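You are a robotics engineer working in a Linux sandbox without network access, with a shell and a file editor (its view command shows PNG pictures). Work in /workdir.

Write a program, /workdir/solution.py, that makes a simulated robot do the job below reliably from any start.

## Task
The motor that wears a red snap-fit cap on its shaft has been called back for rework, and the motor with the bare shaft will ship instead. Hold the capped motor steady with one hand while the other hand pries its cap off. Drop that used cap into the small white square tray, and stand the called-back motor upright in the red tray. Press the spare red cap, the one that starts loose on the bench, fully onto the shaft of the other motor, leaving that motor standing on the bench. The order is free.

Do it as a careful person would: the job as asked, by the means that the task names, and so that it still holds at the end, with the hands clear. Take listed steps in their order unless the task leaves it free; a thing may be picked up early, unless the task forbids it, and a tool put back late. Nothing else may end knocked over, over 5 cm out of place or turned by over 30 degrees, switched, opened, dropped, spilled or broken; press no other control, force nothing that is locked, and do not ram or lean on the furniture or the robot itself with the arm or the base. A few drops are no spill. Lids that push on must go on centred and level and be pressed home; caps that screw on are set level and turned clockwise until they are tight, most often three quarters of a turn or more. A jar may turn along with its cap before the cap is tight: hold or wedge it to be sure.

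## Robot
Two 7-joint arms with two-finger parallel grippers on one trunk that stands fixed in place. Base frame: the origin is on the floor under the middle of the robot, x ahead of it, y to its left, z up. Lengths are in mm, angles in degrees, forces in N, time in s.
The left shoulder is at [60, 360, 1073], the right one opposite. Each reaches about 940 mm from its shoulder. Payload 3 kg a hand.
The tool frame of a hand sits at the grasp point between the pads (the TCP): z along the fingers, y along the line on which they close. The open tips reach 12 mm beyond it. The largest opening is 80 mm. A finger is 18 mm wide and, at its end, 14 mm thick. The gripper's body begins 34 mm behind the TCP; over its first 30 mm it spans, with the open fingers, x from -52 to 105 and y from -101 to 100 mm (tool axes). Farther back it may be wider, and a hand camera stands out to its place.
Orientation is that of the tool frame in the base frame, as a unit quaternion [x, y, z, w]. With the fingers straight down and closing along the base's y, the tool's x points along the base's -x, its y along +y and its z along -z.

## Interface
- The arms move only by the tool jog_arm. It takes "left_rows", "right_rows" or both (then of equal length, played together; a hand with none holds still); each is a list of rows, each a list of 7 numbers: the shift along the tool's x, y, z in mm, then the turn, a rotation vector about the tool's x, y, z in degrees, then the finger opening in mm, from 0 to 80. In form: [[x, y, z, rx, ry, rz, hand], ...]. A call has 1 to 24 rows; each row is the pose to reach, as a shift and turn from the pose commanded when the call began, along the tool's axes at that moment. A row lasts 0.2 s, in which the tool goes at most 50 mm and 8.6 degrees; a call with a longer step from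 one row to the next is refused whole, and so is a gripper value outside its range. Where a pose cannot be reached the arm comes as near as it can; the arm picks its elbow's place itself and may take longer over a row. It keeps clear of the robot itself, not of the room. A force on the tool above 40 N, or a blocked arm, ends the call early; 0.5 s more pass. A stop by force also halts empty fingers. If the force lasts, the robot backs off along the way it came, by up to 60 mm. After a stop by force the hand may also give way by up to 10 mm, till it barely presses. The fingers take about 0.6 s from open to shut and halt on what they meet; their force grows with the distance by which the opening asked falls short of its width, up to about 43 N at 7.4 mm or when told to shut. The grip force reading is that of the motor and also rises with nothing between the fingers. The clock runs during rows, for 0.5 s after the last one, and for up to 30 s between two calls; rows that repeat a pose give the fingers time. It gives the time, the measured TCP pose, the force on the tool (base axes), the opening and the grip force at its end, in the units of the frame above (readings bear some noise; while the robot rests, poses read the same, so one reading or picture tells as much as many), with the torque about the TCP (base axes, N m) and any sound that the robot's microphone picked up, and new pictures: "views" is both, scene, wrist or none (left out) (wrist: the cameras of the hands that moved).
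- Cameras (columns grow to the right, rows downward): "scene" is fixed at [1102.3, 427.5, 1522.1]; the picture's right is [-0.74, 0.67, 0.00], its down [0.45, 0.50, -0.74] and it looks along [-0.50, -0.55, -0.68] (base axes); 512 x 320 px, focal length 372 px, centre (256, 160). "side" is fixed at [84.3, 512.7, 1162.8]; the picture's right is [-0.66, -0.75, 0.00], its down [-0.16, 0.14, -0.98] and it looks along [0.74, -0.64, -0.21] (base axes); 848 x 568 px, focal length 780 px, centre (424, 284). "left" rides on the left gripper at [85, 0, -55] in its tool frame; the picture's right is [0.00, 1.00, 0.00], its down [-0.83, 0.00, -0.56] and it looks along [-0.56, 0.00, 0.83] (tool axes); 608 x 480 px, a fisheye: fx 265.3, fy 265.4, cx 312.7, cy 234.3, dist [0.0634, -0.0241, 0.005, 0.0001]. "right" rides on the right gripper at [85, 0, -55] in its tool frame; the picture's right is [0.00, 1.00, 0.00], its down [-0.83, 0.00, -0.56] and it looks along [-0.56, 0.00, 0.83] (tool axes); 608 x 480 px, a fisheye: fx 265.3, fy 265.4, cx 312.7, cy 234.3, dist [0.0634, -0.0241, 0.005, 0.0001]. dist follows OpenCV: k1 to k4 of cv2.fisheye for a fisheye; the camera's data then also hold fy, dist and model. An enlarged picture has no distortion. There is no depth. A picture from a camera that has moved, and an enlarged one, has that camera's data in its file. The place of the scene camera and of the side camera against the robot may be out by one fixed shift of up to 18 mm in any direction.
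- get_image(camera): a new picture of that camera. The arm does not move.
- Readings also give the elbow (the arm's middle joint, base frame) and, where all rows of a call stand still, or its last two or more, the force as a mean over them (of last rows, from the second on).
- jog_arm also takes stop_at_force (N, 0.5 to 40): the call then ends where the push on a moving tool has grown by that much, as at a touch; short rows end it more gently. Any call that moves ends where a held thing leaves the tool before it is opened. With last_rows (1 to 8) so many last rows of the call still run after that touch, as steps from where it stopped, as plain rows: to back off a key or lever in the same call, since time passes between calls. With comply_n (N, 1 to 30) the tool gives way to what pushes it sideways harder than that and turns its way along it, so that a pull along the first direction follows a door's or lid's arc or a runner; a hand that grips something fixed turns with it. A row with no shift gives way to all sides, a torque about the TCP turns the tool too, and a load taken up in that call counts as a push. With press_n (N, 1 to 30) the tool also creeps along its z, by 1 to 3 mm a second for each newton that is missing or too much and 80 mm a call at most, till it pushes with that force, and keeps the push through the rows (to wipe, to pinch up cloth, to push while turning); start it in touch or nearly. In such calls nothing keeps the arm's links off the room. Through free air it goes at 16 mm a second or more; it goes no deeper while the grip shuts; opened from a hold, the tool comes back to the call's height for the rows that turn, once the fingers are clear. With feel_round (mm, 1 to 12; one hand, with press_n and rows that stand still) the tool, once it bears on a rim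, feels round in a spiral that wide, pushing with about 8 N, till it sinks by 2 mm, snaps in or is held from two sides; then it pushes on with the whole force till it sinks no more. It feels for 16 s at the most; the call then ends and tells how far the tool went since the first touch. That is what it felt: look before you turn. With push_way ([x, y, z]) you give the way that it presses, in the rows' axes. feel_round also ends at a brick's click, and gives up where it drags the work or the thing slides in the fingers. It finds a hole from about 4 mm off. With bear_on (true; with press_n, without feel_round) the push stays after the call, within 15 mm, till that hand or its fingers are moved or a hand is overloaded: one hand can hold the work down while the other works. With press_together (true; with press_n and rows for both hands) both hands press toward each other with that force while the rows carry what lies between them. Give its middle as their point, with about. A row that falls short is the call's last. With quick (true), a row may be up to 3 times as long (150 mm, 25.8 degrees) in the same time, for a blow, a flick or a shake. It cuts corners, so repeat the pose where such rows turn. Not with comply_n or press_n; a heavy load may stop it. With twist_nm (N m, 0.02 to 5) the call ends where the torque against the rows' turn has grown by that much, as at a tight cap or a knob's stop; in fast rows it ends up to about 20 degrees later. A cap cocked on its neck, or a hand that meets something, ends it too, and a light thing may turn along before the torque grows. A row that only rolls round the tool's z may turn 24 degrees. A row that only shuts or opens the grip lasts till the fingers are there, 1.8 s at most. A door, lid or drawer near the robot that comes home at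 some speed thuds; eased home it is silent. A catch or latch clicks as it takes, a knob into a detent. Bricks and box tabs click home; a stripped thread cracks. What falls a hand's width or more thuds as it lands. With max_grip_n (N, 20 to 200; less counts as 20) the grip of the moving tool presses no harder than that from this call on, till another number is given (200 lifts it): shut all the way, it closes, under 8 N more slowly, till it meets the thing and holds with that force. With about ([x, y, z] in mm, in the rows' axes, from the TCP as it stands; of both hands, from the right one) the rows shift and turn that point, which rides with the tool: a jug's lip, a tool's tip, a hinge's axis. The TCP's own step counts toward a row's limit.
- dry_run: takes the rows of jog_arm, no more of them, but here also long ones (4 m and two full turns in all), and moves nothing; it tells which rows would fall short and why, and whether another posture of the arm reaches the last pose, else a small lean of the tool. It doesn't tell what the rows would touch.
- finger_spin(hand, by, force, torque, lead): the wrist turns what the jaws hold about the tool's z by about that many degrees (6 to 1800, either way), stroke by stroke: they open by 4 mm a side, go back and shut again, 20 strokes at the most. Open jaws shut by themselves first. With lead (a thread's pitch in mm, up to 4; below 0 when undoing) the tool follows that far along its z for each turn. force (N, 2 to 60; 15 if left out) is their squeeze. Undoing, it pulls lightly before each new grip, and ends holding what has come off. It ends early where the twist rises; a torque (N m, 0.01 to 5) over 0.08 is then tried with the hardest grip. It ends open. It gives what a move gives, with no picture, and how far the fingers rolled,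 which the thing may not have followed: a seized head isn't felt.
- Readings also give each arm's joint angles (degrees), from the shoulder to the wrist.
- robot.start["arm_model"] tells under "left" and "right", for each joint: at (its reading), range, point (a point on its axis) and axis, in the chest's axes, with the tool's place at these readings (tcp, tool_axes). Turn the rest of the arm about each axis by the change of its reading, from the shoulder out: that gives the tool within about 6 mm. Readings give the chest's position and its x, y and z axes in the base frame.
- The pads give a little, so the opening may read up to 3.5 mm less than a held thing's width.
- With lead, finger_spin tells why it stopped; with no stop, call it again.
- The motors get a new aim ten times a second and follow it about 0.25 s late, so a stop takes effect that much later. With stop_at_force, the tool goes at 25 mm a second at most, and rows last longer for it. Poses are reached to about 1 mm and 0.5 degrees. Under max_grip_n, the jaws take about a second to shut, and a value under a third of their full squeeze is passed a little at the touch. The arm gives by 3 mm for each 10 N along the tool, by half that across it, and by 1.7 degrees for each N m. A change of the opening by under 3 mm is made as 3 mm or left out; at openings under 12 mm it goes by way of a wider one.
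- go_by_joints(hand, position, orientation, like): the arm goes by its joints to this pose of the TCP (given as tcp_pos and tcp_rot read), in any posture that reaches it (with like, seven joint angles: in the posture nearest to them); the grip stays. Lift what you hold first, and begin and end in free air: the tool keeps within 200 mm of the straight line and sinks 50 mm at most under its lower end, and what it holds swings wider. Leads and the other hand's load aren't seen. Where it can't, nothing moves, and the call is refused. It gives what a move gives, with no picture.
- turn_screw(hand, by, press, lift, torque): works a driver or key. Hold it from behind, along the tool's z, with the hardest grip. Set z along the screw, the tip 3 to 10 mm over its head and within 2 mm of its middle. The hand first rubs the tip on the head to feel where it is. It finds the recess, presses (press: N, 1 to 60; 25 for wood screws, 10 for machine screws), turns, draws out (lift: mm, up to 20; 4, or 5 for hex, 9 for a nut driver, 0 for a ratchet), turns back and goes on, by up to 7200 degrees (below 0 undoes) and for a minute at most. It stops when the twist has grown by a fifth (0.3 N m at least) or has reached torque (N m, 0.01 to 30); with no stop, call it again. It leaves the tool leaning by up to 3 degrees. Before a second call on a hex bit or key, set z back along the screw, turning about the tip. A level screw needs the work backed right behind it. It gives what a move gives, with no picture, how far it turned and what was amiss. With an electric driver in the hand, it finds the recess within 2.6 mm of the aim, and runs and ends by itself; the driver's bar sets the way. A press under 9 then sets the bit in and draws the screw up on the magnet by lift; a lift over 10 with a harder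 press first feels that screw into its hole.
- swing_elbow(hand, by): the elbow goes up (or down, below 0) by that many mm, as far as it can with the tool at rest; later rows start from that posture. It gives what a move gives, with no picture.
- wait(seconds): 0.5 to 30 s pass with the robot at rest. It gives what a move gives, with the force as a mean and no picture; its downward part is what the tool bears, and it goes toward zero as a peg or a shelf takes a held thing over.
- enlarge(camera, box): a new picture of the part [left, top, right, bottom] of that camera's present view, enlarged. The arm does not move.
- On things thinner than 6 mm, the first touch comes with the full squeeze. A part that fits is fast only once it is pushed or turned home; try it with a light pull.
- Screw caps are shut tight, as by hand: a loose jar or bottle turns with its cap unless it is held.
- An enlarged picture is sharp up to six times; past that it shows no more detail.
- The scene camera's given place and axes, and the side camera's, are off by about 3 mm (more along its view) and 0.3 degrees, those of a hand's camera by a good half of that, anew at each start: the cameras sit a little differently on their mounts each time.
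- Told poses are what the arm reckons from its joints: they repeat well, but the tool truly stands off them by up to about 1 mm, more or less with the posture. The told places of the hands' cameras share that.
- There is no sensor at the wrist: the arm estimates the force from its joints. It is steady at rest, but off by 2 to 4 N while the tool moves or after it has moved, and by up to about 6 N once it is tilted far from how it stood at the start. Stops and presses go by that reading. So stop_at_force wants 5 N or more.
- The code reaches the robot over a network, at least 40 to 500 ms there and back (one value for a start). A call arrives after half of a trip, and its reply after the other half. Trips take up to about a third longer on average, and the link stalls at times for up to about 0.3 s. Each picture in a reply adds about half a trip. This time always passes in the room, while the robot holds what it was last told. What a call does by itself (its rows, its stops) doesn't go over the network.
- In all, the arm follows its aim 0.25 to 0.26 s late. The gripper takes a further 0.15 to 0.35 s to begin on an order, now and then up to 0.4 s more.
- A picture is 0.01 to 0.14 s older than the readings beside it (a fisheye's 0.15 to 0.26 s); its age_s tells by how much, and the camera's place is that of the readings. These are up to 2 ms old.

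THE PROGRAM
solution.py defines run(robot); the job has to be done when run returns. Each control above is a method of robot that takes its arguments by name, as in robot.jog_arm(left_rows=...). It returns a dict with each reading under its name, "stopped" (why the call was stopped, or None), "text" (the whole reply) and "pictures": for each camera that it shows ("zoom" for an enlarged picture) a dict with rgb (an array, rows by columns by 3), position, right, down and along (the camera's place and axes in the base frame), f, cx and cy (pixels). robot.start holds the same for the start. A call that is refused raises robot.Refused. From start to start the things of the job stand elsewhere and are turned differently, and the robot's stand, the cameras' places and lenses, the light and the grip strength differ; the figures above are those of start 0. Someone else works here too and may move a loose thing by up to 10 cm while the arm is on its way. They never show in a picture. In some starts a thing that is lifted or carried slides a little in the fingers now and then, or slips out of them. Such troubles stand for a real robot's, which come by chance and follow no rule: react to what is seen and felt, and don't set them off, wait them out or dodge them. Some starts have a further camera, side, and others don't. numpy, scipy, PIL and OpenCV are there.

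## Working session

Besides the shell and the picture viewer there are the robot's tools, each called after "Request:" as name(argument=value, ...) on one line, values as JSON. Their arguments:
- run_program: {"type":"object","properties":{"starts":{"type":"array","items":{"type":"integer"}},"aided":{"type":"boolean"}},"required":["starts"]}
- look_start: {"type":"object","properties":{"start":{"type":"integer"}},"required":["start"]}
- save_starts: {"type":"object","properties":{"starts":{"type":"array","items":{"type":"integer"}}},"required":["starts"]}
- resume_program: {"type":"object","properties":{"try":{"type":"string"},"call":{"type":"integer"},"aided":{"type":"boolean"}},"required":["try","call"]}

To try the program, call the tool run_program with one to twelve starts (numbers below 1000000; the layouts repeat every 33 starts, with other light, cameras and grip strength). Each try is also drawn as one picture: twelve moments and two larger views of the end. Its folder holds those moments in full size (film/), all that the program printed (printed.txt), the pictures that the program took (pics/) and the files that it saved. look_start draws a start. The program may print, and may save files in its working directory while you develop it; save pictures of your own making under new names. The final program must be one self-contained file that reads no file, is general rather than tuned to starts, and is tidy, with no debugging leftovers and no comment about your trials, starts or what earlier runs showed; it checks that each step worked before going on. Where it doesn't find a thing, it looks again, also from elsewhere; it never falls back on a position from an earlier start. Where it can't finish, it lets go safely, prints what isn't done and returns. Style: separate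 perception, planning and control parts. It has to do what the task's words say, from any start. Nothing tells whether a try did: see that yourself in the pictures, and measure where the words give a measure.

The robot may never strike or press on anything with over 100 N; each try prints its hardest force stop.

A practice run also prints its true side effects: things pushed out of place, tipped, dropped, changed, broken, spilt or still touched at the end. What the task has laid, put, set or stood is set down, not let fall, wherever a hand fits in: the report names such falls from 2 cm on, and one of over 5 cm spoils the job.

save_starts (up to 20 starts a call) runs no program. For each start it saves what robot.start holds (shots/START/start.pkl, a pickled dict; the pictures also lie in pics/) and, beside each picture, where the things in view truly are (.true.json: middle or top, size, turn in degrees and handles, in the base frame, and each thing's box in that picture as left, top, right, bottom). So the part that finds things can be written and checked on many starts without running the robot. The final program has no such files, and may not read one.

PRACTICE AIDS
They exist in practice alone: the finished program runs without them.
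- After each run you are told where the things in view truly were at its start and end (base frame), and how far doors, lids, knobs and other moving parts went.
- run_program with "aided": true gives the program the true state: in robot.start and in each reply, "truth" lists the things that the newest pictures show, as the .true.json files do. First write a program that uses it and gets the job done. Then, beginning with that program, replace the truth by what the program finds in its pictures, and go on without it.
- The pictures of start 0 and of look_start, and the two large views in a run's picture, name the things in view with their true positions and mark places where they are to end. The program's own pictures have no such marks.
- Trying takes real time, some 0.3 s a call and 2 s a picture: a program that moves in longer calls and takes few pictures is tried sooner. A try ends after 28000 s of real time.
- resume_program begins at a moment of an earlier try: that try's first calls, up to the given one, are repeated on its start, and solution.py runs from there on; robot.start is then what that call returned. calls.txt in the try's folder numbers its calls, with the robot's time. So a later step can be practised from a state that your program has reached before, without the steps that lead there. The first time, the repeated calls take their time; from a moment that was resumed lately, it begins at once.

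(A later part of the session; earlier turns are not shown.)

```bash
cd /workdir && cat src/c_robot.py src/d1_motion.py src/e_control.py
```

```text
# =============================================================================
# Robot model
# =============================================================================

def balls(xs, ys, zs, radius):
    """Rows of x, y, z and radius."""
    return lattice(xs, ys, zs, [radius])


CAMERA_PLACE = np.array([85.0, 0.0, -55.0])
GRIPPER_BALLS = np.vstack([
    balls([-12, 12], np.linspace(-93, 93, 17), [-42], 8),
    balls([0], np.linspace(-82, 82, 9), [-60], 22),
    balls([0], np.linspace(-78, 78, 7), [-90], 27),
    balls([-47, -34], [-16, 0, 16], [-50, -64, -78], 6),
    balls([92], [0], [-65], 20),
    [[73, 0, -76, 9], [58, 0, -83, 9], [43, 0, -90, 9]],
    balls([0], [-65, 65], [-128], 26),
    balls([0], [-82, 82], [-115], 18),
    [[0, 0, -128, 48], [0, 0, -160, 48], [0, 0, -207, 58], [0, 0, -255, 52]]])
FINGER_BALLS = np.vstack([balls([-5, 5], [4, 10], [-2, 8], 4.5), [[0, 14, -12, 10], [0, 17, -26, 11]]])


def hand_balls(opening):
    """Balls that fill the hand, in the tool's frame; the fingers come first."""
    finger = FINGER_BALLS + [0, opening / 2, 0, 0]
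    return np.vstack([finger, finger * [1, -1, 1, 1], GRIPPER_BALLS])


def placed_balls(local, p, R):
    """Balls of a body's frame at many poses of that body."""
    centres = local[:, :3] @ np.swapaxes(R, -1, -2) + p[..., None, :]
    return np.concatenate([centres, np.broadcast_to(local[:, 3:], centres.shape[:-1] + (1,))], -1)


def ball_gap(a, b):
    return (cdist(a[:, :3], b[:, :3]) - a[:, 3:] - b[:, 3]).min()


def stacked(poses):
    return np.array([pose.p for pose in poses]), np.array([pose.R for pose in poses])


class ArmModel:
    """Kinematics and bulk of one arm; joint angles come in rows of seven."""

    LEVER = 300.0      # weighs a turn of the tool against a shift
    MARGIN = np.array([8.0, 5.0, 8.0, 5.0, 8.0, 6.0, 7.0])

    def __init__(self, start, hand):
        model = start["arm_model"][hand]
        chest = Pose(np.array(start["chest position"]), np.array(start["chest axes"]).T)
        self.home = np.array(model["at"], float)
        self.low, self.high = np.array(model["range"], float).T
        self.points = chest.to_world(model["point"])
        self.axes = unit(np.array(model["axis"]) @ chest.R.T)
        axes = chest.R @ np.array(model["tool_axes"]).T
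        self.tool = Pose(chest.to_world(model["tcp"]), from_rotvec(to_rotvec(axes)))
        self.shoulder = self.points[1]
        self.link_balls = self._link_balls()
        bends = np.tile(self.home, (90, 1))
        bends[:, 3] = np.arange(90)
        spans = np.linalg.norm(self._chain(bends)[2][:, 5] - self.shoulder, axis=1)
        self.low[3] = spans.argmax() + 4.0
        self.span = spans.max()
        self.wrist = self.tool.to_local(self.points[5])
        self.reach = self.span + np.linalg.norm(self.wrist)

    def _link_balls(self):
        """Balls of the upper arm and the forearm, by the joint that carries them."""
        shoulder, upper, elbow, wrist = self.points[1:5]
        along = self.axes[4] * np.sign(self.axes[4] @ (wrist - elbow))
        inward = -np.sign(shoulder[1]) * self.axes[5]    # the arms are mirror images of each other
        upper_arm = [[*(shoulder + s * (upper - shoulder)), 72] for s in (0.5, 0.75)]
        upper_arm += [[*(elbow + s * self.axes[3]), 62] for s in (-55, 0, 55)]
        forearm = [[*(wrist - back * along + out * inward), radius] for back, out, radius in (
            (320, 0, 65), (265, 0, 62), (215, 10, 60), (165, 55, 48), (115, 80, 42),
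            (65, 88, 42), (0, 75, 58), (0, 35, 57), (0, 0, 57))]
        return {2: np.array(upper_arm), 4: np.array(forearm)}

    def _chain(self, q):
        """Each link's turn and shift from its home, and each joint's point and axis."""
        R, t = np.tile(np.eye(3), (len(q), 1, 1)), np.zeros((len(q), 3))
        links = []
        for i in range(7):
            point, axis = R @ self.points[i] + t, R @ self.axes[i]
            R = R @ turn(self.axes[i], q[:, i] - self.home[i])
            t = point - R @ self.points[i]
            links.append((R, t, point, axis))
        return [np.stack(part, 1) for part in zip(*links)]

    def _tool(self, R, t):
        return R[:, 6] @ self.tool.p + t[:, 6], R[:, 6] @ self.tool.R

    def pose(self, q):
        p, R = self._tool(*self._chain(np.atleast_2d(q))[:2])
        return Pose(p[0], R[0])

    def balls(self, q, opening):
        R, t, _, _ = self._chain(np.atleast_2d(q))
        parts = [placed_balls(hand_balls(opening), *self._tool(R, t))]
        parts += [placed_balls(local, t[:, i], R[:, i]) for i, local in self.link_balls.items()]
        return np.concatenate(parts, 1)

    def may_reach(self, pose):
        """A quick first test: the fingers point downward and not back, and the wrist is within the arm's span."""
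        x, y, z = pose.to_local(self.shoulder)
        to_wrist = np.hypot(np.hypot(x, y) - np.hypot(*self.wrist[:2]), z - self.wrist[2])
        return pose.R[2, 2] < -0.1 and to_wrist < self.span

    def slack(self, q):
        """How far the joints are from their limits, in margins."""
        return (np.minimum(q - self.low, self.high - q) / self.MARGIN).min(-1)

    def _step(self, q, p, R, settle):
        """One damped step toward the poses; also tells which are already met."""
        link_R, link_t, points, axes = self._chain(q)
        at_p, at_R = self._tool(link_R, link_t)
        error = np.hstack([(p - at_p) / self.LEVER, np.radians(to_rotvec(R @ np.swapaxes(at_R, 1, 2)))])
        size = np.linalg.norm(error, axis=1, keepdims=True)
        columns = np.concatenate([np.cross(axes, at_p[:, None] - points) / self.LEVER, axes], 2)
        jacobian = np.swapaxes(columns, 1, 2)
        drift = np.zeros(q.shape + (1,))
        drift[:, 2, 0] = -settle * np.radians(q[:, 2])
        wanted = (error * np.minimum(1, 0.4 / (size + 1e-9)))[..., None] - jacobian @ drift
        damping = (3e-4 + 0.05 * np.minimum(size, 0.4))[..., None] * np.eye(6)
        step = columns @ np.linalg.solve(jacobian @ columns + damping, wanted) + drift
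        return q + np.degrees(step[..., 0]), size[:, 0] < 1.5e-3

    def solve(self, poses):
        """Elbow-up postures for many poses, and which of them are good."""
        p, R = stacked(poses)
        q = np.tile([0.0, 30.0, 0.0, 95.0, 0.0, 45.0, 0.0], (len(p), 1))
        swing = azimuth(p - self.shoulder) - azimuth(self.pose(q[0]).p - self.shoulder)
        q[:, 0] = swing * self.axes[0, 2]
        link_R, link_t, _, axes = self._chain(q)
        at_R = self._tool(link_R, link_t)[1]
        rest = np.swapaxes(at_R, 1, 2) @ R
        roll = np.degrees(np.arctan2(rest[:, 1, 0] - rest[:, 0, 1], rest[:, 0, 0] + rest[:, 1, 1]))
        q[:, 6] = roll * np.sum(axes[:, 6] * at_R[:, :, 2], 1)
        met = np.zeros(len(p), bool)
        busy = np.linalg.norm(p - self.shoulder, axis=1) < self.reach
        for count in range(40):
            if not busy.any():
                break
            q[busy], met[busy] = self._step(q[busy], p[busy], R[busy], 0.15 * (count < 10))
            q[:, :6] = np.clip(q, self.low + 1.3 * self.MARGIN, self.high - 1.3 * self.MARGIN)[:, :6]
            busy &= ~met | (count < 10)
        middle = (self.low[6] + self.high[6]) / 2
        q[:, 6] = middle + wrap(q[:, 6] - middle)
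        return q, met & (self.slack(q) > 1)

    def follow(self, q, poses):
        """Postures after a short straight move of each row to its pose, and which are good."""
        p, R = stacked(poses)
        for _ in range(12):
            q, met = self._step(q, p, R, 0.0)
            q = np.clip(q, self.low + 0.3 * self.MARGIN, self.high - 0.3 * self.MARGIN)
            if met.all():
                break
        return q, met

    def follow_paths(self, start, paths):
        """The postures along paths of equal length, and which of the paths the arm can follow."""
        q, good, postures = np.tile(start, (len(paths), 1)), np.ones(len(paths), bool), []
        for poses in zip(*paths):
            if good.any():
                q[good], good[good] = self.follow(q[good], list(itertools.compress(poses, good)))
            postures.append(q.copy())
        return np.stack(postures, 1), good

    def yaw_between(self, start, goal):
        """About how far the tool turns round the vertical from one posture to the other."""
        return np.mean(self._chain(np.linspace(start, goal, 5))[3][..., 2] @ (goal - start))


# =============================================================================
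# Planning
# =============================================================================

PARKED = np.array([-35.0, -30.0, 0.0, 135.0, 0.0, 75.0, -120.0])    # raised, and out of the other arm's way


@dataclass(frozen=True, eq=False)
class Scene:
    bench: Bench
    things: dict
    headroom: float = 0.0            # kept over the whole bench while it is not known what stands on it
    other_arm: np.ndarray = None     # its balls, where it may be in the way

    def with_thing(self, name, thing):
        return replace(self, things={**self.things, name: thing})

    def without(self, *names):
        return replace(self, things={name: thing for name, thing in self.things.items() if name not in names})

    def clearance(self, balls):
        """For each set of balls, the room left beyond what has to be kept."""
        points, radii = balls[..., :3], balls[..., 3]
        room = points[..., 2] - self.bench.z - self.headroom - 1.5
        room = np.minimum(room, np.hypot(points[..., 0], points[..., 1]) - 110)
        if not self.headroom:
            room = np.minimum(room, self.bench.to_foreign(points) - 12)
        if self.other_arm is not None:
            gaps = cdist(points.reshape(-1, 3), self.other_arm[:, :3]) - self.other_arm[:, 3]
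            room = np.minimum(room, gaps.min(1).reshape(room.shape) - 6)
        room = room - radii
        for thing in self.things.values():
            near = np.sum((points - thing.middle) ** 2, -1) < (radii + 1.3 * thing.shape.prisms[0][0] + 70) ** 2
            room[near] = np.minimum(room[near], thing.distance(points[near]) - radii[near] - 3)
        return room.min(-1)


def held_width(shape, grip):
    return shape.height if abs(grip.R[2, 1]) > 0.7 else shape.width


def joint_path(model, scene, start, goal, opening, other_arm):
    """Postures between which the arm can swing freely from start to goal."""
    def room(postures):
        arm = model.balls(postures, opening)
        return np.minimum(scene.clearance(arm) - 15, [ball_gap(one, other_arm) - 25 for one in arm])

    lack = np.minimum(room(np.array([start, goal])) - 3, 0)

    def free(a, b):
        postures = np.linspace(a, b, int(np.abs(b - a).max() / 3) + 2)
        from_ends = np.abs(postures[:, None] - [start, goal]).max(-1)
        return (room(postures) > (lack * ramp(from_ends, 25, 6)).min(1)).all()

    if free(start, goal):
        return [goal]
    random = np.random.default_rng(0)
    trees = [[[start]], [[goal]]]
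    for count in range(500):
        tree, facing = trees[count % 2], trees[1 - count % 2]
        branch = tree[random.integers(len(tree))]
        wander = random.normal(0, min(2 + count / 4, 25), 7) - [0, random.uniform(8, 35), 0, 0, 0, 0, 0]
        posture = np.clip(branch[-1] + wander, model.low + model.MARGIN, model.high - model.MARGIN)
        if posture[1] < -50 or not free(branch[-1], posture):
            continue
        tree.append(branch + [posture])
        for other in sorted(facing, key=len)[:2] + facing[2:][-2:]:
            if free(posture, other[-1]):
                path = tree[-1] + other[::-1]
                return (path[::-1] if count % 2 else path)[1:]
    raise Setback("there is no free way for the arm")


# The parts of a carry in which the hand travels, turns about the vertical, and tilts.
TIMINGS = (((0, 0.7), (0, 0.7), (0.7, 1)), ((0, 0.7), (0.1, 0.4), (0.7, 1)), ((0, 0.6), (0.6, 1), (0.6, 1)),
           ((0, 1), (0, 1), (0.65, 1)), ((0, 1), (0.5, 1), (0.5, 1)), ((0, 1), (0.1, 0.6), (0.1, 0.6)),
           ((0, 1), (0, 1), (0, 1)))


def lowest_free(scene, load, points, R, margins):
    """The points, each raised till the load has its margin; None if that gets too high."""
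    points, blocked = points.copy(), np.ones(len(points), bool)
    while points[:, 2].max() < scene.bench.z + 300:
        lack = margins[blocked] - scene.clearance(placed_balls(load, points[blocked], R[blocked]))
        blocked[blocked] = lack > 0
        if not blocked.any():
            return points
        points[blocked, 2] += np.maximum(lack[lack > 0], 6)
    return None


def low_paths(scene, shape, grip, start, end, rough_yaw):
    """Ways to carry a thing, safest first with their risks: low, upright, and over open bench."""
    held = grip.inverse()
    load = np.vstack([hand_balls(held_width(shape, grip)), placed_balls(shape.balls, held.p, held.R)])
    yaw = rough_yaw + wrap(azimuth(end.R[:, 1]) - azimuth(start.R[:, 1]) - rough_yaw)
    tilt = to_rotvec(turn(UP, -yaw) @ end.R @ start.R.T)
    line, paths = end.p - start.p, []
    progress = np.linspace(0, 1, int(np.linalg.norm(line) / 10 + np.linalg.norm([yaw, *tilt]) / 8) + 2)
    for bow, timing in itertools.product((0, -0.2, 0.2, -0.4, 0.4), TIMINGS):
        gone, turned, tilted = (ramp(progress, *part) for part in timing)
        points = start.p + np.outer(gone, line) + np.outer(4 * bow * gone * (1 - gone), np.cross(UP, line))
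        points[:, 2] = scene.bench.z + 20
        apart = cdist(points, points)
        points[0, 2], points[gone == 1, 2] = start.p[2], end.p[2]
        R = turn(UP, turned * yaw) @ from_rotvec(np.outer(tilted, tilt)) @ start.R
        points = lowest_free(scene, load, points, R, np.minimum(np.minimum(progress, 1 - progress) * 3 * len(R), 10))
        if points is not None:
            points[:, 2] = 6 + (ndimage.maximum_filter(points[:, 2], 3) - 1.8 * apart).max(1)
            height = points[:, 2] - scene.bench.z
            would_roll = (R[:, 2] @ held.R[:, 2] < 0.99) & (apart[-1] > 30)
            near_edge = ramp(scene.bench.inset(points), 30 + height / 2 + 80 * would_roll, 0)
            over_trays = sum(ramp(thing.to_hollow(points), 50, 15) for thing in scene.things.values() if thing.shape.hollow)
            risk = np.mean(height + 150 * would_roll + 300 * (near_edge + over_trays) * (gone < 1)) + 60 * abs(bow)
            paths.append((risk, [Pose(*pose) for pose in zip(points, R)]))
    return sorted(paths, key=lambda option: option[0])


def viewpoints(models, bench):
    """Hands, poses and postures that see the bench from above."""
    for hand, model in models.items():
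        ground = np.r_[model.shoulder[:2], bench.z + 290]
        poses = [Pose(ground + out * heading(toward), tool_axes(toward, 25, True))
                 for toward in range(-70, 71, 7) for out in (480, 560, 640, 720, 780)]
        for pose, q, good in zip(poses, *model.solve(poses)):
            if good and bench.inset(pose.p) > -120:
                yield hand, pose, q


def lookout_over(models, bench, point):
    hand, _, q = min(viewpoints(models, bench), key=lambda option: np.linalg.norm(option[1].to_world(CAMERA_PLACE) - point))
    return hand, q


def lookouts(models, bench):
    """Hands and postures for a survey, each adding most to those before it."""
    cells = bench.grid.at_height(bench.z)[bench.to_edge > -50][::7]
    cells = cells[np.any([np.linalg.norm(cells - m.shoulder, axis=1) < m.reach + 40 for m in models.values()], 0)]
    options = []
    for hand, pose, q in viewpoints(models, bench):
        sight = pose.to_local(cells) - CAMERA_PLACE
        hidden = np.degrees(np.arctan2(-sight[:, 0], sight[:, 2])) > 50
        options.append((hand, q, np.exp(-(np.linalg.norm(sight, axis=1) / 520) ** 4) * np.where(hidden, 0.4, 1)))
    unseen = np.ones(len(cells))
    while options:
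        hand, q, cover = options.pop(int(np.argmax([cover @ unseen for _, _, cover in options])))
        unseen *= 1 - 0.8 * cover
        options = [option for option in options if option[0] != hand or np.abs(option[1] - q).max() > 12]
        yield hand, q


# =============================================================================
# Control
# =============================================================================

class Arm:
    """One arm with its gripper and its camera."""

    GIVE = np.array([0.15, 0.15, 0.3])    # mm for each newton, along the tool's axes

    def __init__(self, robot, hand, readings):
        self.robot, self.hand, self.readings = robot, hand, readings
        self.model = ArmModel(robot.start, hand)
        self.aim = self.pose
        self.opening = min(self.width, OPEN)
        self.mount_error = mount_error(robot.start["pictures"][hand], self.pose, self.width)
        self.heard = ""
        self.load = None      # name of the thing in the fingers
        self.grip = None      # the tool in that thing's frame
        self.way_out = []     # poses that lead from its work into free air

    def _read(self, name):
        return np.array(self.readings[f"{self.hand}_{name}"], float)

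    @property
    def pose(self):
        return Pose(self._read("tcp_pos"), Rotation.from_quat(self._read("tcp_rot")).as_matrix())

    @property
    def joints(self):
        return self._read("joint angles")

    @property
    def width(self):
        return float(self._read("gripper_width"))

    @property
    def force(self):
        return self._read("wrist_force")

    @property
    def balls(self):
        hand = placed_balls(hand_balls(self.width), self.pose.p, self.pose.R)
        return np.vstack([hand, self.model.balls(self.joints, self.width)[0, len(hand):]])

    def _take(self, reply):
        self.readings.update(reply)
        self.heard += str(reply.get("heard") or "")
        return reply["stopped"]

    def _jog(self, poses, **options):
        """One call through the poses; tells why it stopped early, if it did."""
        rows = [[*self.aim.to_local(pose.p), *to_rotvec(self.aim.R.T @ pose.R), self.opening] for pose in poses]
        stopped = self._take(self.robot.jog_arm(**{f"{self.hand}_rows": np.round(rows, 3).tolist()}, **options))
        self.aim = self.pose if stopped else poses[-1]
        return stopped

    def move(self, *poses, speed=20.0):
        """Go through free air along straight lines, so many mm a row."""
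        steps = steps_along([self.aim, *poses, poses[-1]], speed, min(speed / 3, 8.0))
        for first in range(0, len(steps), 24):
            stopped = self._jog(steps[first:first + 24])
            distance, angle = self.aim.gap(self.pose)
            if stopped or distance > 6 or angle > 3:
                self.aim = self.pose
                raise Setback(stopped or f"the {self.hand} hand fell short by {distance:.0f} mm")

    def feel_to(self, pose, force=8.0, speed=2.5):
        """Go slowly toward a pose and stop at a touch; tells whether there was one."""
        steps = self.aim.steps_to(pose, speed, 3.0)
        return any(self._jog(steps[first:first + 24], stop_at_force=force) for first in range(0, len(steps), 24))

    def press(self, idle, newtons):
        """Build up a push straight down, counted from an idle reading, and ease it off; tells whether it snapped."""
        for _ in range(14):
            load = self.force - idle
            if load[2] > newtons - 2 or ("snap" in self.heard and load[2] > 0.7 * newtons):
                break
            excess = np.clip(load - newtons * UP, -12, 12)
            if self._jog([self.aim.shifted(self.aim.R @ (self.GIVE * (excess @ self.aim.R)))] * 3):
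                break
        self._jog([Pose(self.pose.p, self.aim.R)] * 3)
        return "snap" in self.heard

    def set_opening(self, opening):
        self.opening = opening
        self._jog([self.aim] * 3)

    def withdraw(self):
        way_out, self.way_out = self.way_out, []
        if way_out:
            self.move(*way_out)

    def swing(self, postures):
        """Go by the joints from posture to posture, in pieces short enough to keep to the planned way."""
        for goal in postures:
            pieces = int(np.max(np.abs(goal - self.joints) / [50, 50, 50, 60, 70, 70, 130])) + 1
            for q in np.linspace(self.joints, goal, pieces + 1)[1:]:
                pose = self.model.pose(q)
                stopped = self._take(self.robot.go_by_joints(
                    hand=self.hand, position=pose.p.tolist(), like=q.tolist(),
                    orientation=Rotation.from_matrix(pose.R).as_quat().tolist()))
                self.aim = self.pose if stopped else pose
                if stopped:
                    raise Setback(stopped)

    def rest(self):
        self._take(self.robot.wait(seconds=0.5))

    def view(self, other, picture=None):
        """A picture of the hand's camera as a view, with the camera at its true place."""
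        picture = picture or self.robot.get_image(camera=self.hand)["pictures"][self.hand]
        position = picture["position"] + self.pose.R @ self.mount_error
        return View({**picture, "position": position}, np.vstack([self.balls, other.balls]))

    def close_view(self, other, wide, points, margin):
        """An enlarged view of the points and so many mm around them."""
        uv = wide.project(np.array(points))
        if (uv < 0).any() or (uv > wide.size).any():
            return wide
        half = max(np.ptp(uv, axis=0).max() / 2 + margin / min(wide.mm_per_pixel(p) for p in points), 50)
        middle = (uv.min(0) + uv.max(0)) / 2
        box = np.clip([middle - half, middle + half], 0, wide.size).astype(int).ravel().tolist()
        return self.view(other, self.robot.enlarge(camera=self.hand, box=box)["pictures"]["zoom"])
```

```bash
cd /workdir && cat src/d2_plans.py
```

```text
OPEN = 80.0
PAD_AHEAD = 3.0      # from the TCP to the middle of the pads
LIFT = 28.0          # straight up from any work; enough to clear a cap of its shaft


@dataclass(frozen=True, eq=False)
class Station:
    """A hand at its work on a thing, with its way in and out."""
    hand: str
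    pose: Pose
    grip: Pose               # the tool in the thing's frame
    opening: float
    near: Pose               # from here the hand takes its last look
    far: Pose                # here it swings in
    joints: np.ndarray
    far_joints: np.ndarray
    sweep: np.ndarray        # the arm's balls at each stage of that way, from the work outward
    cost: float


@dataclass(frozen=True, eq=False)
class Goal:
    host: str                # the thing that takes the load; None for the bench
    spots: Callable          # from that thing to the poses in which the load may end, with their costs


@dataclass(frozen=True, eq=False)
class Transfer:
    name: str
    grasp: Station
    goal: Goal
    cost: float


@dataclass(frozen=True, eq=False)
class Delivery:
    station: Station
    path: list
    cost: float


@dataclass(frozen=True, eq=False)
class Pry:
    hold: Station
    pull: Station
    cost: float


@dataclass(frozen=True, eq=False)
class Press:
    grasp: Station
    cost: float


def opening_for(width):
    return min(width + 17, OPEN) if width < 50 else OPEN


def grips(thing):
    """Ways to hold a thing across its y axis, and a lying cap also by its ends, with their costs."""
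    lying_cap = thing.shape is CAP and abs(thing.axis[2]) < 0.7
    if thing.shape is not CAP:
        pads = ((4, 73, 0.3), (8, 67, 0.0), (13, 67, 0.8), (13, 55, 1.0))
    elif lying_cap:
        pads = ((4, 14, 0.0), (6, 14, 1.0))
    else:
        pads = ((0, 17, 0.0), (0, 21, 1.5)) if thing.axis[2] > 0 else ((0, 8, 0.0), (7, 8, 1.0))
    for lean, camera_ahead in itertools.product(np.arange(0, 181, 7.5), (True, False)):
        axes = tool_axes(0, lean, camera_ahead)
        for back, height, cost in pads:
            yield Pose(np.array([-back, 0, height]) - PAD_AHEAD * axes[:, 2], axes), cost
        for toward, aside in lattice([-90, 90], [0, -6, 6]) if lying_cap and lean <= 60 else ():
            axes = turn((0, 1, 0), -90) @ tool_axes(toward, lean, camera_ahead)
            yield Pose(np.array([-6, aside, CAP_LENGTH / 2]) - PAD_AHEAD * axes[:, 2], axes), 3 + abs(aside) / 3


def grip_frames(thing):
    """The thing's frames in which a grip may be taken; a loose cap also follows pads that are a little askew."""
    frames = [(twin, 0.0) for twin in thing.twins() if abs(twin.R[2, 1]) < 0.1]
    if thing.shape is CAP:
        angles = [-6, 6] if abs(thing.axis[2]) > 0.7 else [-15, 15]
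        tilts = [Pose(15 * (UP - R[:, 2]), R) for R in turn((1, 0, 0), angles)]
        frames += [(twin @ tilt, 3.0) for twin, _ in frames for tilt in tilts]
    return frames


def pressing_cost(grip):
    """A cap is aimed best with the camera nearly over it."""
    camera = grip.R @ CAMERA_PLACE
    return abs(np.degrees(np.arctan2(camera[0], camera[2])) - 18) / 10


def blindness(pose):
    """A camera that hangs far under its hand sees little of the work."""
    return 3 * ramp(-pose.R[2, 0], 0.4, 0.9)


def any_twin(thing):
    return [(twin, 0.0) for twin in thing.twins()]


def tray_spots(tray):
    spots = []
    for x, y, yaw in lattice(np.linspace(-48, 48, 5), np.linspace(-22, 22, 5), np.arange(0, 360, 15)):
        spot = Pose(np.array([x, y, TRAY_FLOOR]), turn(UP, yaw))
        to_wall = (tray.shape.hollow - np.abs(spot.to_world(BARE_MOTOR.balls[:, :3])[:, :2])).min()
        if to_wall > 8:
            spots.append((tray.pose @ spot, 40 / to_wall + np.hypot(x, y) / 40))
    return spots


def cup_spots(cup):
    tilts = np.vstack([turn((0, 1, 0), np.arange(-30, 181, 15)), turn((0, 1, 0), 90) @ turn(UP, [-40, -20, 20, 40])])
    spots = []
    for height, yaw in lattice([24, 32, 40, 50], np.arange(0, 360, 20)):
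        for shift in (0 * UP, 12 * heading(yaw), -25 * heading(azimuth(cup.middle))):
            middle, cost = cup.pose.p + shift + height * UP, np.linalg.norm(shift) / 20 + height / 8
            spots += [(Pose(middle - R[:, 2] * CAP_LENGTH / 2, R), cost + 1 - R[2, 2]) for R in turn(UP, yaw) @ tilts]
    return spots


ON_SHAFT = Goal("shipping", lambda motor: any_twin(seated_cap(motor)))
IN_TRAY, IN_CUP = Goal("tray", tray_spots), Goal("cup", cup_spots)


def on_bench(*things):
    """The goal of lying like one of these things; a cap that is to lie may be let go with one end still raised."""
    spots = []
    for rank, thing in enumerate(things):
        spots += [(twin, rank / 3) for twin in thing.twins() if abs(twin.R[2, 1]) < 0.4]
        for tilt in (-20, 20) if thing.shape is CAP and not thing.upright else ():
            pivot, R = np.array([8, 0, CAP_LENGTH * (tilt > 0)]), turn((0, 1, 0), tilt)
            spots.append((thing.pose @ Pose(pivot - R @ pivot, R), rank / 3 + 3))
    return Goal(None, lambda _: spots)


def cheapest_first(options):
    return sorted(options, key=lambda option: option.cost)


def cheapest(options):
    return min(options, key=lambda option: option.cost, default=None)


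class Planner:
    """Chooses hands, grips and ways; each plan is None where there is none."""

    def __init__(self, models):
        self.models = models
        self.failed = []    # tool poses of grasps that went wrong

    def hands_for(self, point, leeway):
        return [hand for hand, model in self.models.items()
                if np.linalg.norm(point - model.shoulder) < model.reach + leeway]

    def _stations(self, hand, scene, options, opening, work):
        """Of options of a thing's pose, a grip and a cost, those that the hand can take up and leave."""
        model = self.models[hand]
        options = [(spot @ grip, grip, cost) for spot, grip, cost in options]
        options = [option for option in options if model.may_reach(option[0])]
        if options:
            hands = placed_balls(hand_balls(opening), *stacked([pose for pose, _, _ in options]))
            options = list(itertools.compress(options, scene.clearance(hands) > 0))
        if not options:
            return []
        joints, good = model.solve([pose for pose, _, _ in options])
        options, joints, stations = list(itertools.compress(options, good)), joints[good], []
        for backward in (True, False):
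            if not options:
                break
            poses = [pose for pose, _, _ in options]
            stages = [[pose.shifted(mm * (-pose.R[:, 2] if backward else UP)) for pose in poses] for mm in (18, 38, 60)]
            stages += [[pose.shifted(mm * (UP - 0.3 * heading(azimuth(pose.p - model.shoulder)))) for pose in stages[2]]
                       for mm in (35, 90)]
            q, good, sweeps = joints, np.ones(len(poses), bool), [model.balls(joints, opening)]
            for stage in [[pose.shifted(LIFT * UP) for pose in poses]] + stages:
                q, met = model.follow(q, stage)
                good &= met
                sweeps.append(model.balls(q, opening))
            sweeps = np.stack(sweeps, 1)
            least = scene.clearance(sweeps).min(1)
            good &= least > 0
            around = scene.without(work).clearance(sweeps[:, :, 2 * len(FINGER_BALLS):]).min(1)
            strain = 20 / (np.maximum(around, 0) + 3) + 3 / (np.maximum(least, 0) + 2) + 3 / model.slack(joints)
            strain += [blindness(pose) + 5 * sum(max(pose.gap(failed)) < 25 for failed in self.failed) for pose in poses]
            stations += [Station(hand, pose, grip, opening, stages[2][i], stages[4][i], joints[i], q[i], sweeps[i],
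                                 cost + strain[i]) for i, (pose, grip, cost) in enumerate(options) if good[i]]
            options, joints = list(itertools.compress(options, ~good)), joints[~good]
        return cheapest_first(stations)

    def _grasps(self, hand, scene, name, thing, frames, for_pressing=False):
        """Stations that grip a thing, which is the named one or a part of it."""
        options = defaultdict(list)
        for grip, cost in grips(thing):
            cost += for_pressing * pressing_cost(grip)
            options[opening_for(held_width(thing.shape, grip))] += [
                (frame, grip, cost + more) for frame, more in frames if frame.R[2] @ grip.R[:, 2] < 0]
        return cheapest_first(station for opening in options
                              for station in self._stations(hand, scene, options[opening], opening, name))

    def placings(self, hand, scene, shape, grip, goal):
        options = [(spot, grip, cost) for spot, cost in goal.spots(scene.things.get(goal.host))]
        return self._stations(hand, scene, options, opening_for(held_width(shape, grip)), goal.host)

    def deliveries(self, scene, shape, placings, joints, start):
        """Ways on which a held thing can be carried to the best of the placings."""
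        def effort(station):
            return station.cost + np.abs(station.joints - joints).max() / 60

        for station in sorted(placings, key=effort)[:12]:
            model, width = self.models[station.hand], held_width(shape, station.grip)
            yaw = model.yaw_between(joints, station.joints)
            ways = low_paths(scene, shape, station.grip, start, station.pose.shifted(LIFT * UP), yaw)
            if not ways:
                continue
            leaving = [station.pose] + steps_along([station.pose, station.near, station.far], 25, 8)
            followed = model.follow_paths(joints, [path + leaving for _, path in ways])
            for (risk, path), postures, good in zip(ways, *followed):
                postures = np.vstack([postures, (postures[1:] + postures[:-1]) / 2])
                if good and scene.clearance(model.balls(postures, width)).min() > -1:
                    yield Delivery(station, path, effort(station) + risk / 15)
                    break

    def _pickups(self, scene, name, for_pressing=False):
        thing = scene.things[name]
        return [grasp for hand in self.hands_for(thing.middle, 40)
                for grasp in self._grasps(hand, scene, name, thing, grip_frames(thing), for_pressing)]

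    def transfer(self, scene, name, goal, grasps=None):
        """A grasp from which the thing can be carried to its goal."""
        thing, rest, placings = scene.things[name], scene.without(name), {}
        grasps = grasps or self._pickups(scene, name, goal is ON_SHAFT)
        for grasp in cheapest_first(grasps):
            if (grasp.hand, grasp.grip) not in placings and sum(map(bool, placings.values())) < 6:
                placings[grasp.hand, grasp.grip] = self.placings(grasp.hand, rest, thing.shape, grasp.grip, goal)
        steps = [Transfer(name, grasp, goal, grasp.cost + placings[grasp.hand, grasp.grip][0].cost)
                 for grasp in grasps if placings.get((grasp.hand, grasp.grip))]
        for step in cheapest_first(steps)[:10]:
            grasp = step.grasp
            if any(self.deliveries(rest, thing.shape, placings[grasp.hand, grasp.grip], grasp.joints, grasp.pose)):
                return step
        return None

    def press(self, scene):
        """A grasp on the spare cap where it sits on its shaft."""
        cap = seated_cap(scene.things["shipping"])
        return cheapest(Press(grasp, grasp.cost) for hand in HANDS
                        for grasp in self._grasps(hand, scene, "shipping", cap, any_twin(cap), for_pressing=True))

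    def pry(self, scene, pullers):
        """A station that holds the called-back motor, and one for the other hand on its cap."""
        motor, best, lowest = scene.things["rework"], None, np.inf
        cap = seated_cap(motor)
        for hand in pullers if motor.upright else ():
            holds = self._grasps(OTHER[hand], scene, "rework", motor, any_twin(motor))
            pulls = self._grasps(hand, scene, "rework", cap, any_twin(cap)) if holds else []
            for hold, pull in itertools.product(holds, pulls):
                needed = max(90 / max(lowest - hold.cost - pull.cost, 1), 9)
                if needed < 25 and ball_gap(hold.sweep[0], pull.sweep[0]) > needed:
                    gap = min(ball_gap(hold.sweep[0], np.vstack(pull.sweep)),
                              ball_gap(np.vstack(hold.sweep), pull.sweep[-1]) - 10, 25)
                    if gap > needed:
                        lowest = hold.cost + pull.cost + 90 / gap
                        best = Pry(hold, pull, lowest)
        return best

    def _sites(self, scene, origin):
        """Free spots of bare mat, those first that are roomy, near the origin and handy for both hands."""
        bench = scene.bench
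        level = ndimage.distance_transform_edt(bench.bare | (bench.to_edge < 15)) * bench.CELL > 35
        points = bench.grid.at_height(bench.z)[level & (bench.to_edge > 35)]
        probes = points + 30 * UP
        room = np.min([bench.to_foreign(probes)] + [thing.distance(probes) for thing in scene.things.values()], 0)
        cost = np.linalg.norm(points - origin, axis=1) / 200 + 3 * ramp(room, 150, 50) + 3 * ramp(bench.inset(points), 100, 35)
        for model in self.models.values():
            stretch = np.linalg.norm(points + MOTOR_TOP * UP - model.shoulder, axis=1) / model.reach
            cost += 4 * ramp(stretch, 0.8, 0.96) + 100 * ramp(stretch, 0.96, 1.5)
        cost[room < 50] = np.inf
        while np.isfinite(cost).any():
            site = points[cost.argmin()]
            cost[np.linalg.norm(points - site, axis=1) < 45] = np.inf
            yield site

    def stopovers(self, scene, name, may_lie):
        """The thing as it could be set down on the way: upright, or else on its side."""
        thing = scene.things[name]
        sites = list(itertools.islice(self._sites(scene.without(name), thing.middle), 10))
        return [thing.at(Pose(site, turn(UP, azimuth(site) + yaw)) @ rest.pose)
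                for rest in thing.shape.rests[:2 if may_lie else 1] for site in sites
                for yaw in np.arange(0, rest.symmetry, max(rest.symmetry / 8, 22.5))]

    def set_aside(self, scene, name, may_lie):
        return self.transfer(scene, name, on_bench(*self.stopovers(scene, name, may_lie)))

    def _preparation(self, scene, name, plan):
        """A transfer of the named thing after which the plan gives a step."""
        steps, grasps = [], self._pickups(scene, name)
        for rank, moved in enumerate(self.stopovers(scene, name, not scene.things[name].upright) if grasps else []):
            then = plan(scene.with_thing(name, moved))
            if then and (step := self.transfer(scene, name, on_bench(moved), grasps)):
                steps.append(replace(step, cost=step.cost + then.cost + rank / 10))
                if len(steps) == 8:
                    break
        return cheapest(steps)

    def next_step(self, scene, chores):
        """The first chore that can be done, at once or by way of a stopover; else a motor is moved to make room."""
        for name, plan in chores:
            if step := plan(scene) or self._preparation(scene, name, plan):
                return step
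        for (name, plan), motor in itertools.product(chores, ("shipping", "rework")):
            if motor == name or motor not in scene.things or is_stowed(scene.things[motor], scene.things.values()):
                continue
            step = self._preparation(scene, motor, plan)
            if not step and not self._pickups(scene, name):
                step = self._preparation(scene, motor, partial(self.set_aside, name=name, may_lie=True))
            if step:
                return step
        return None
```

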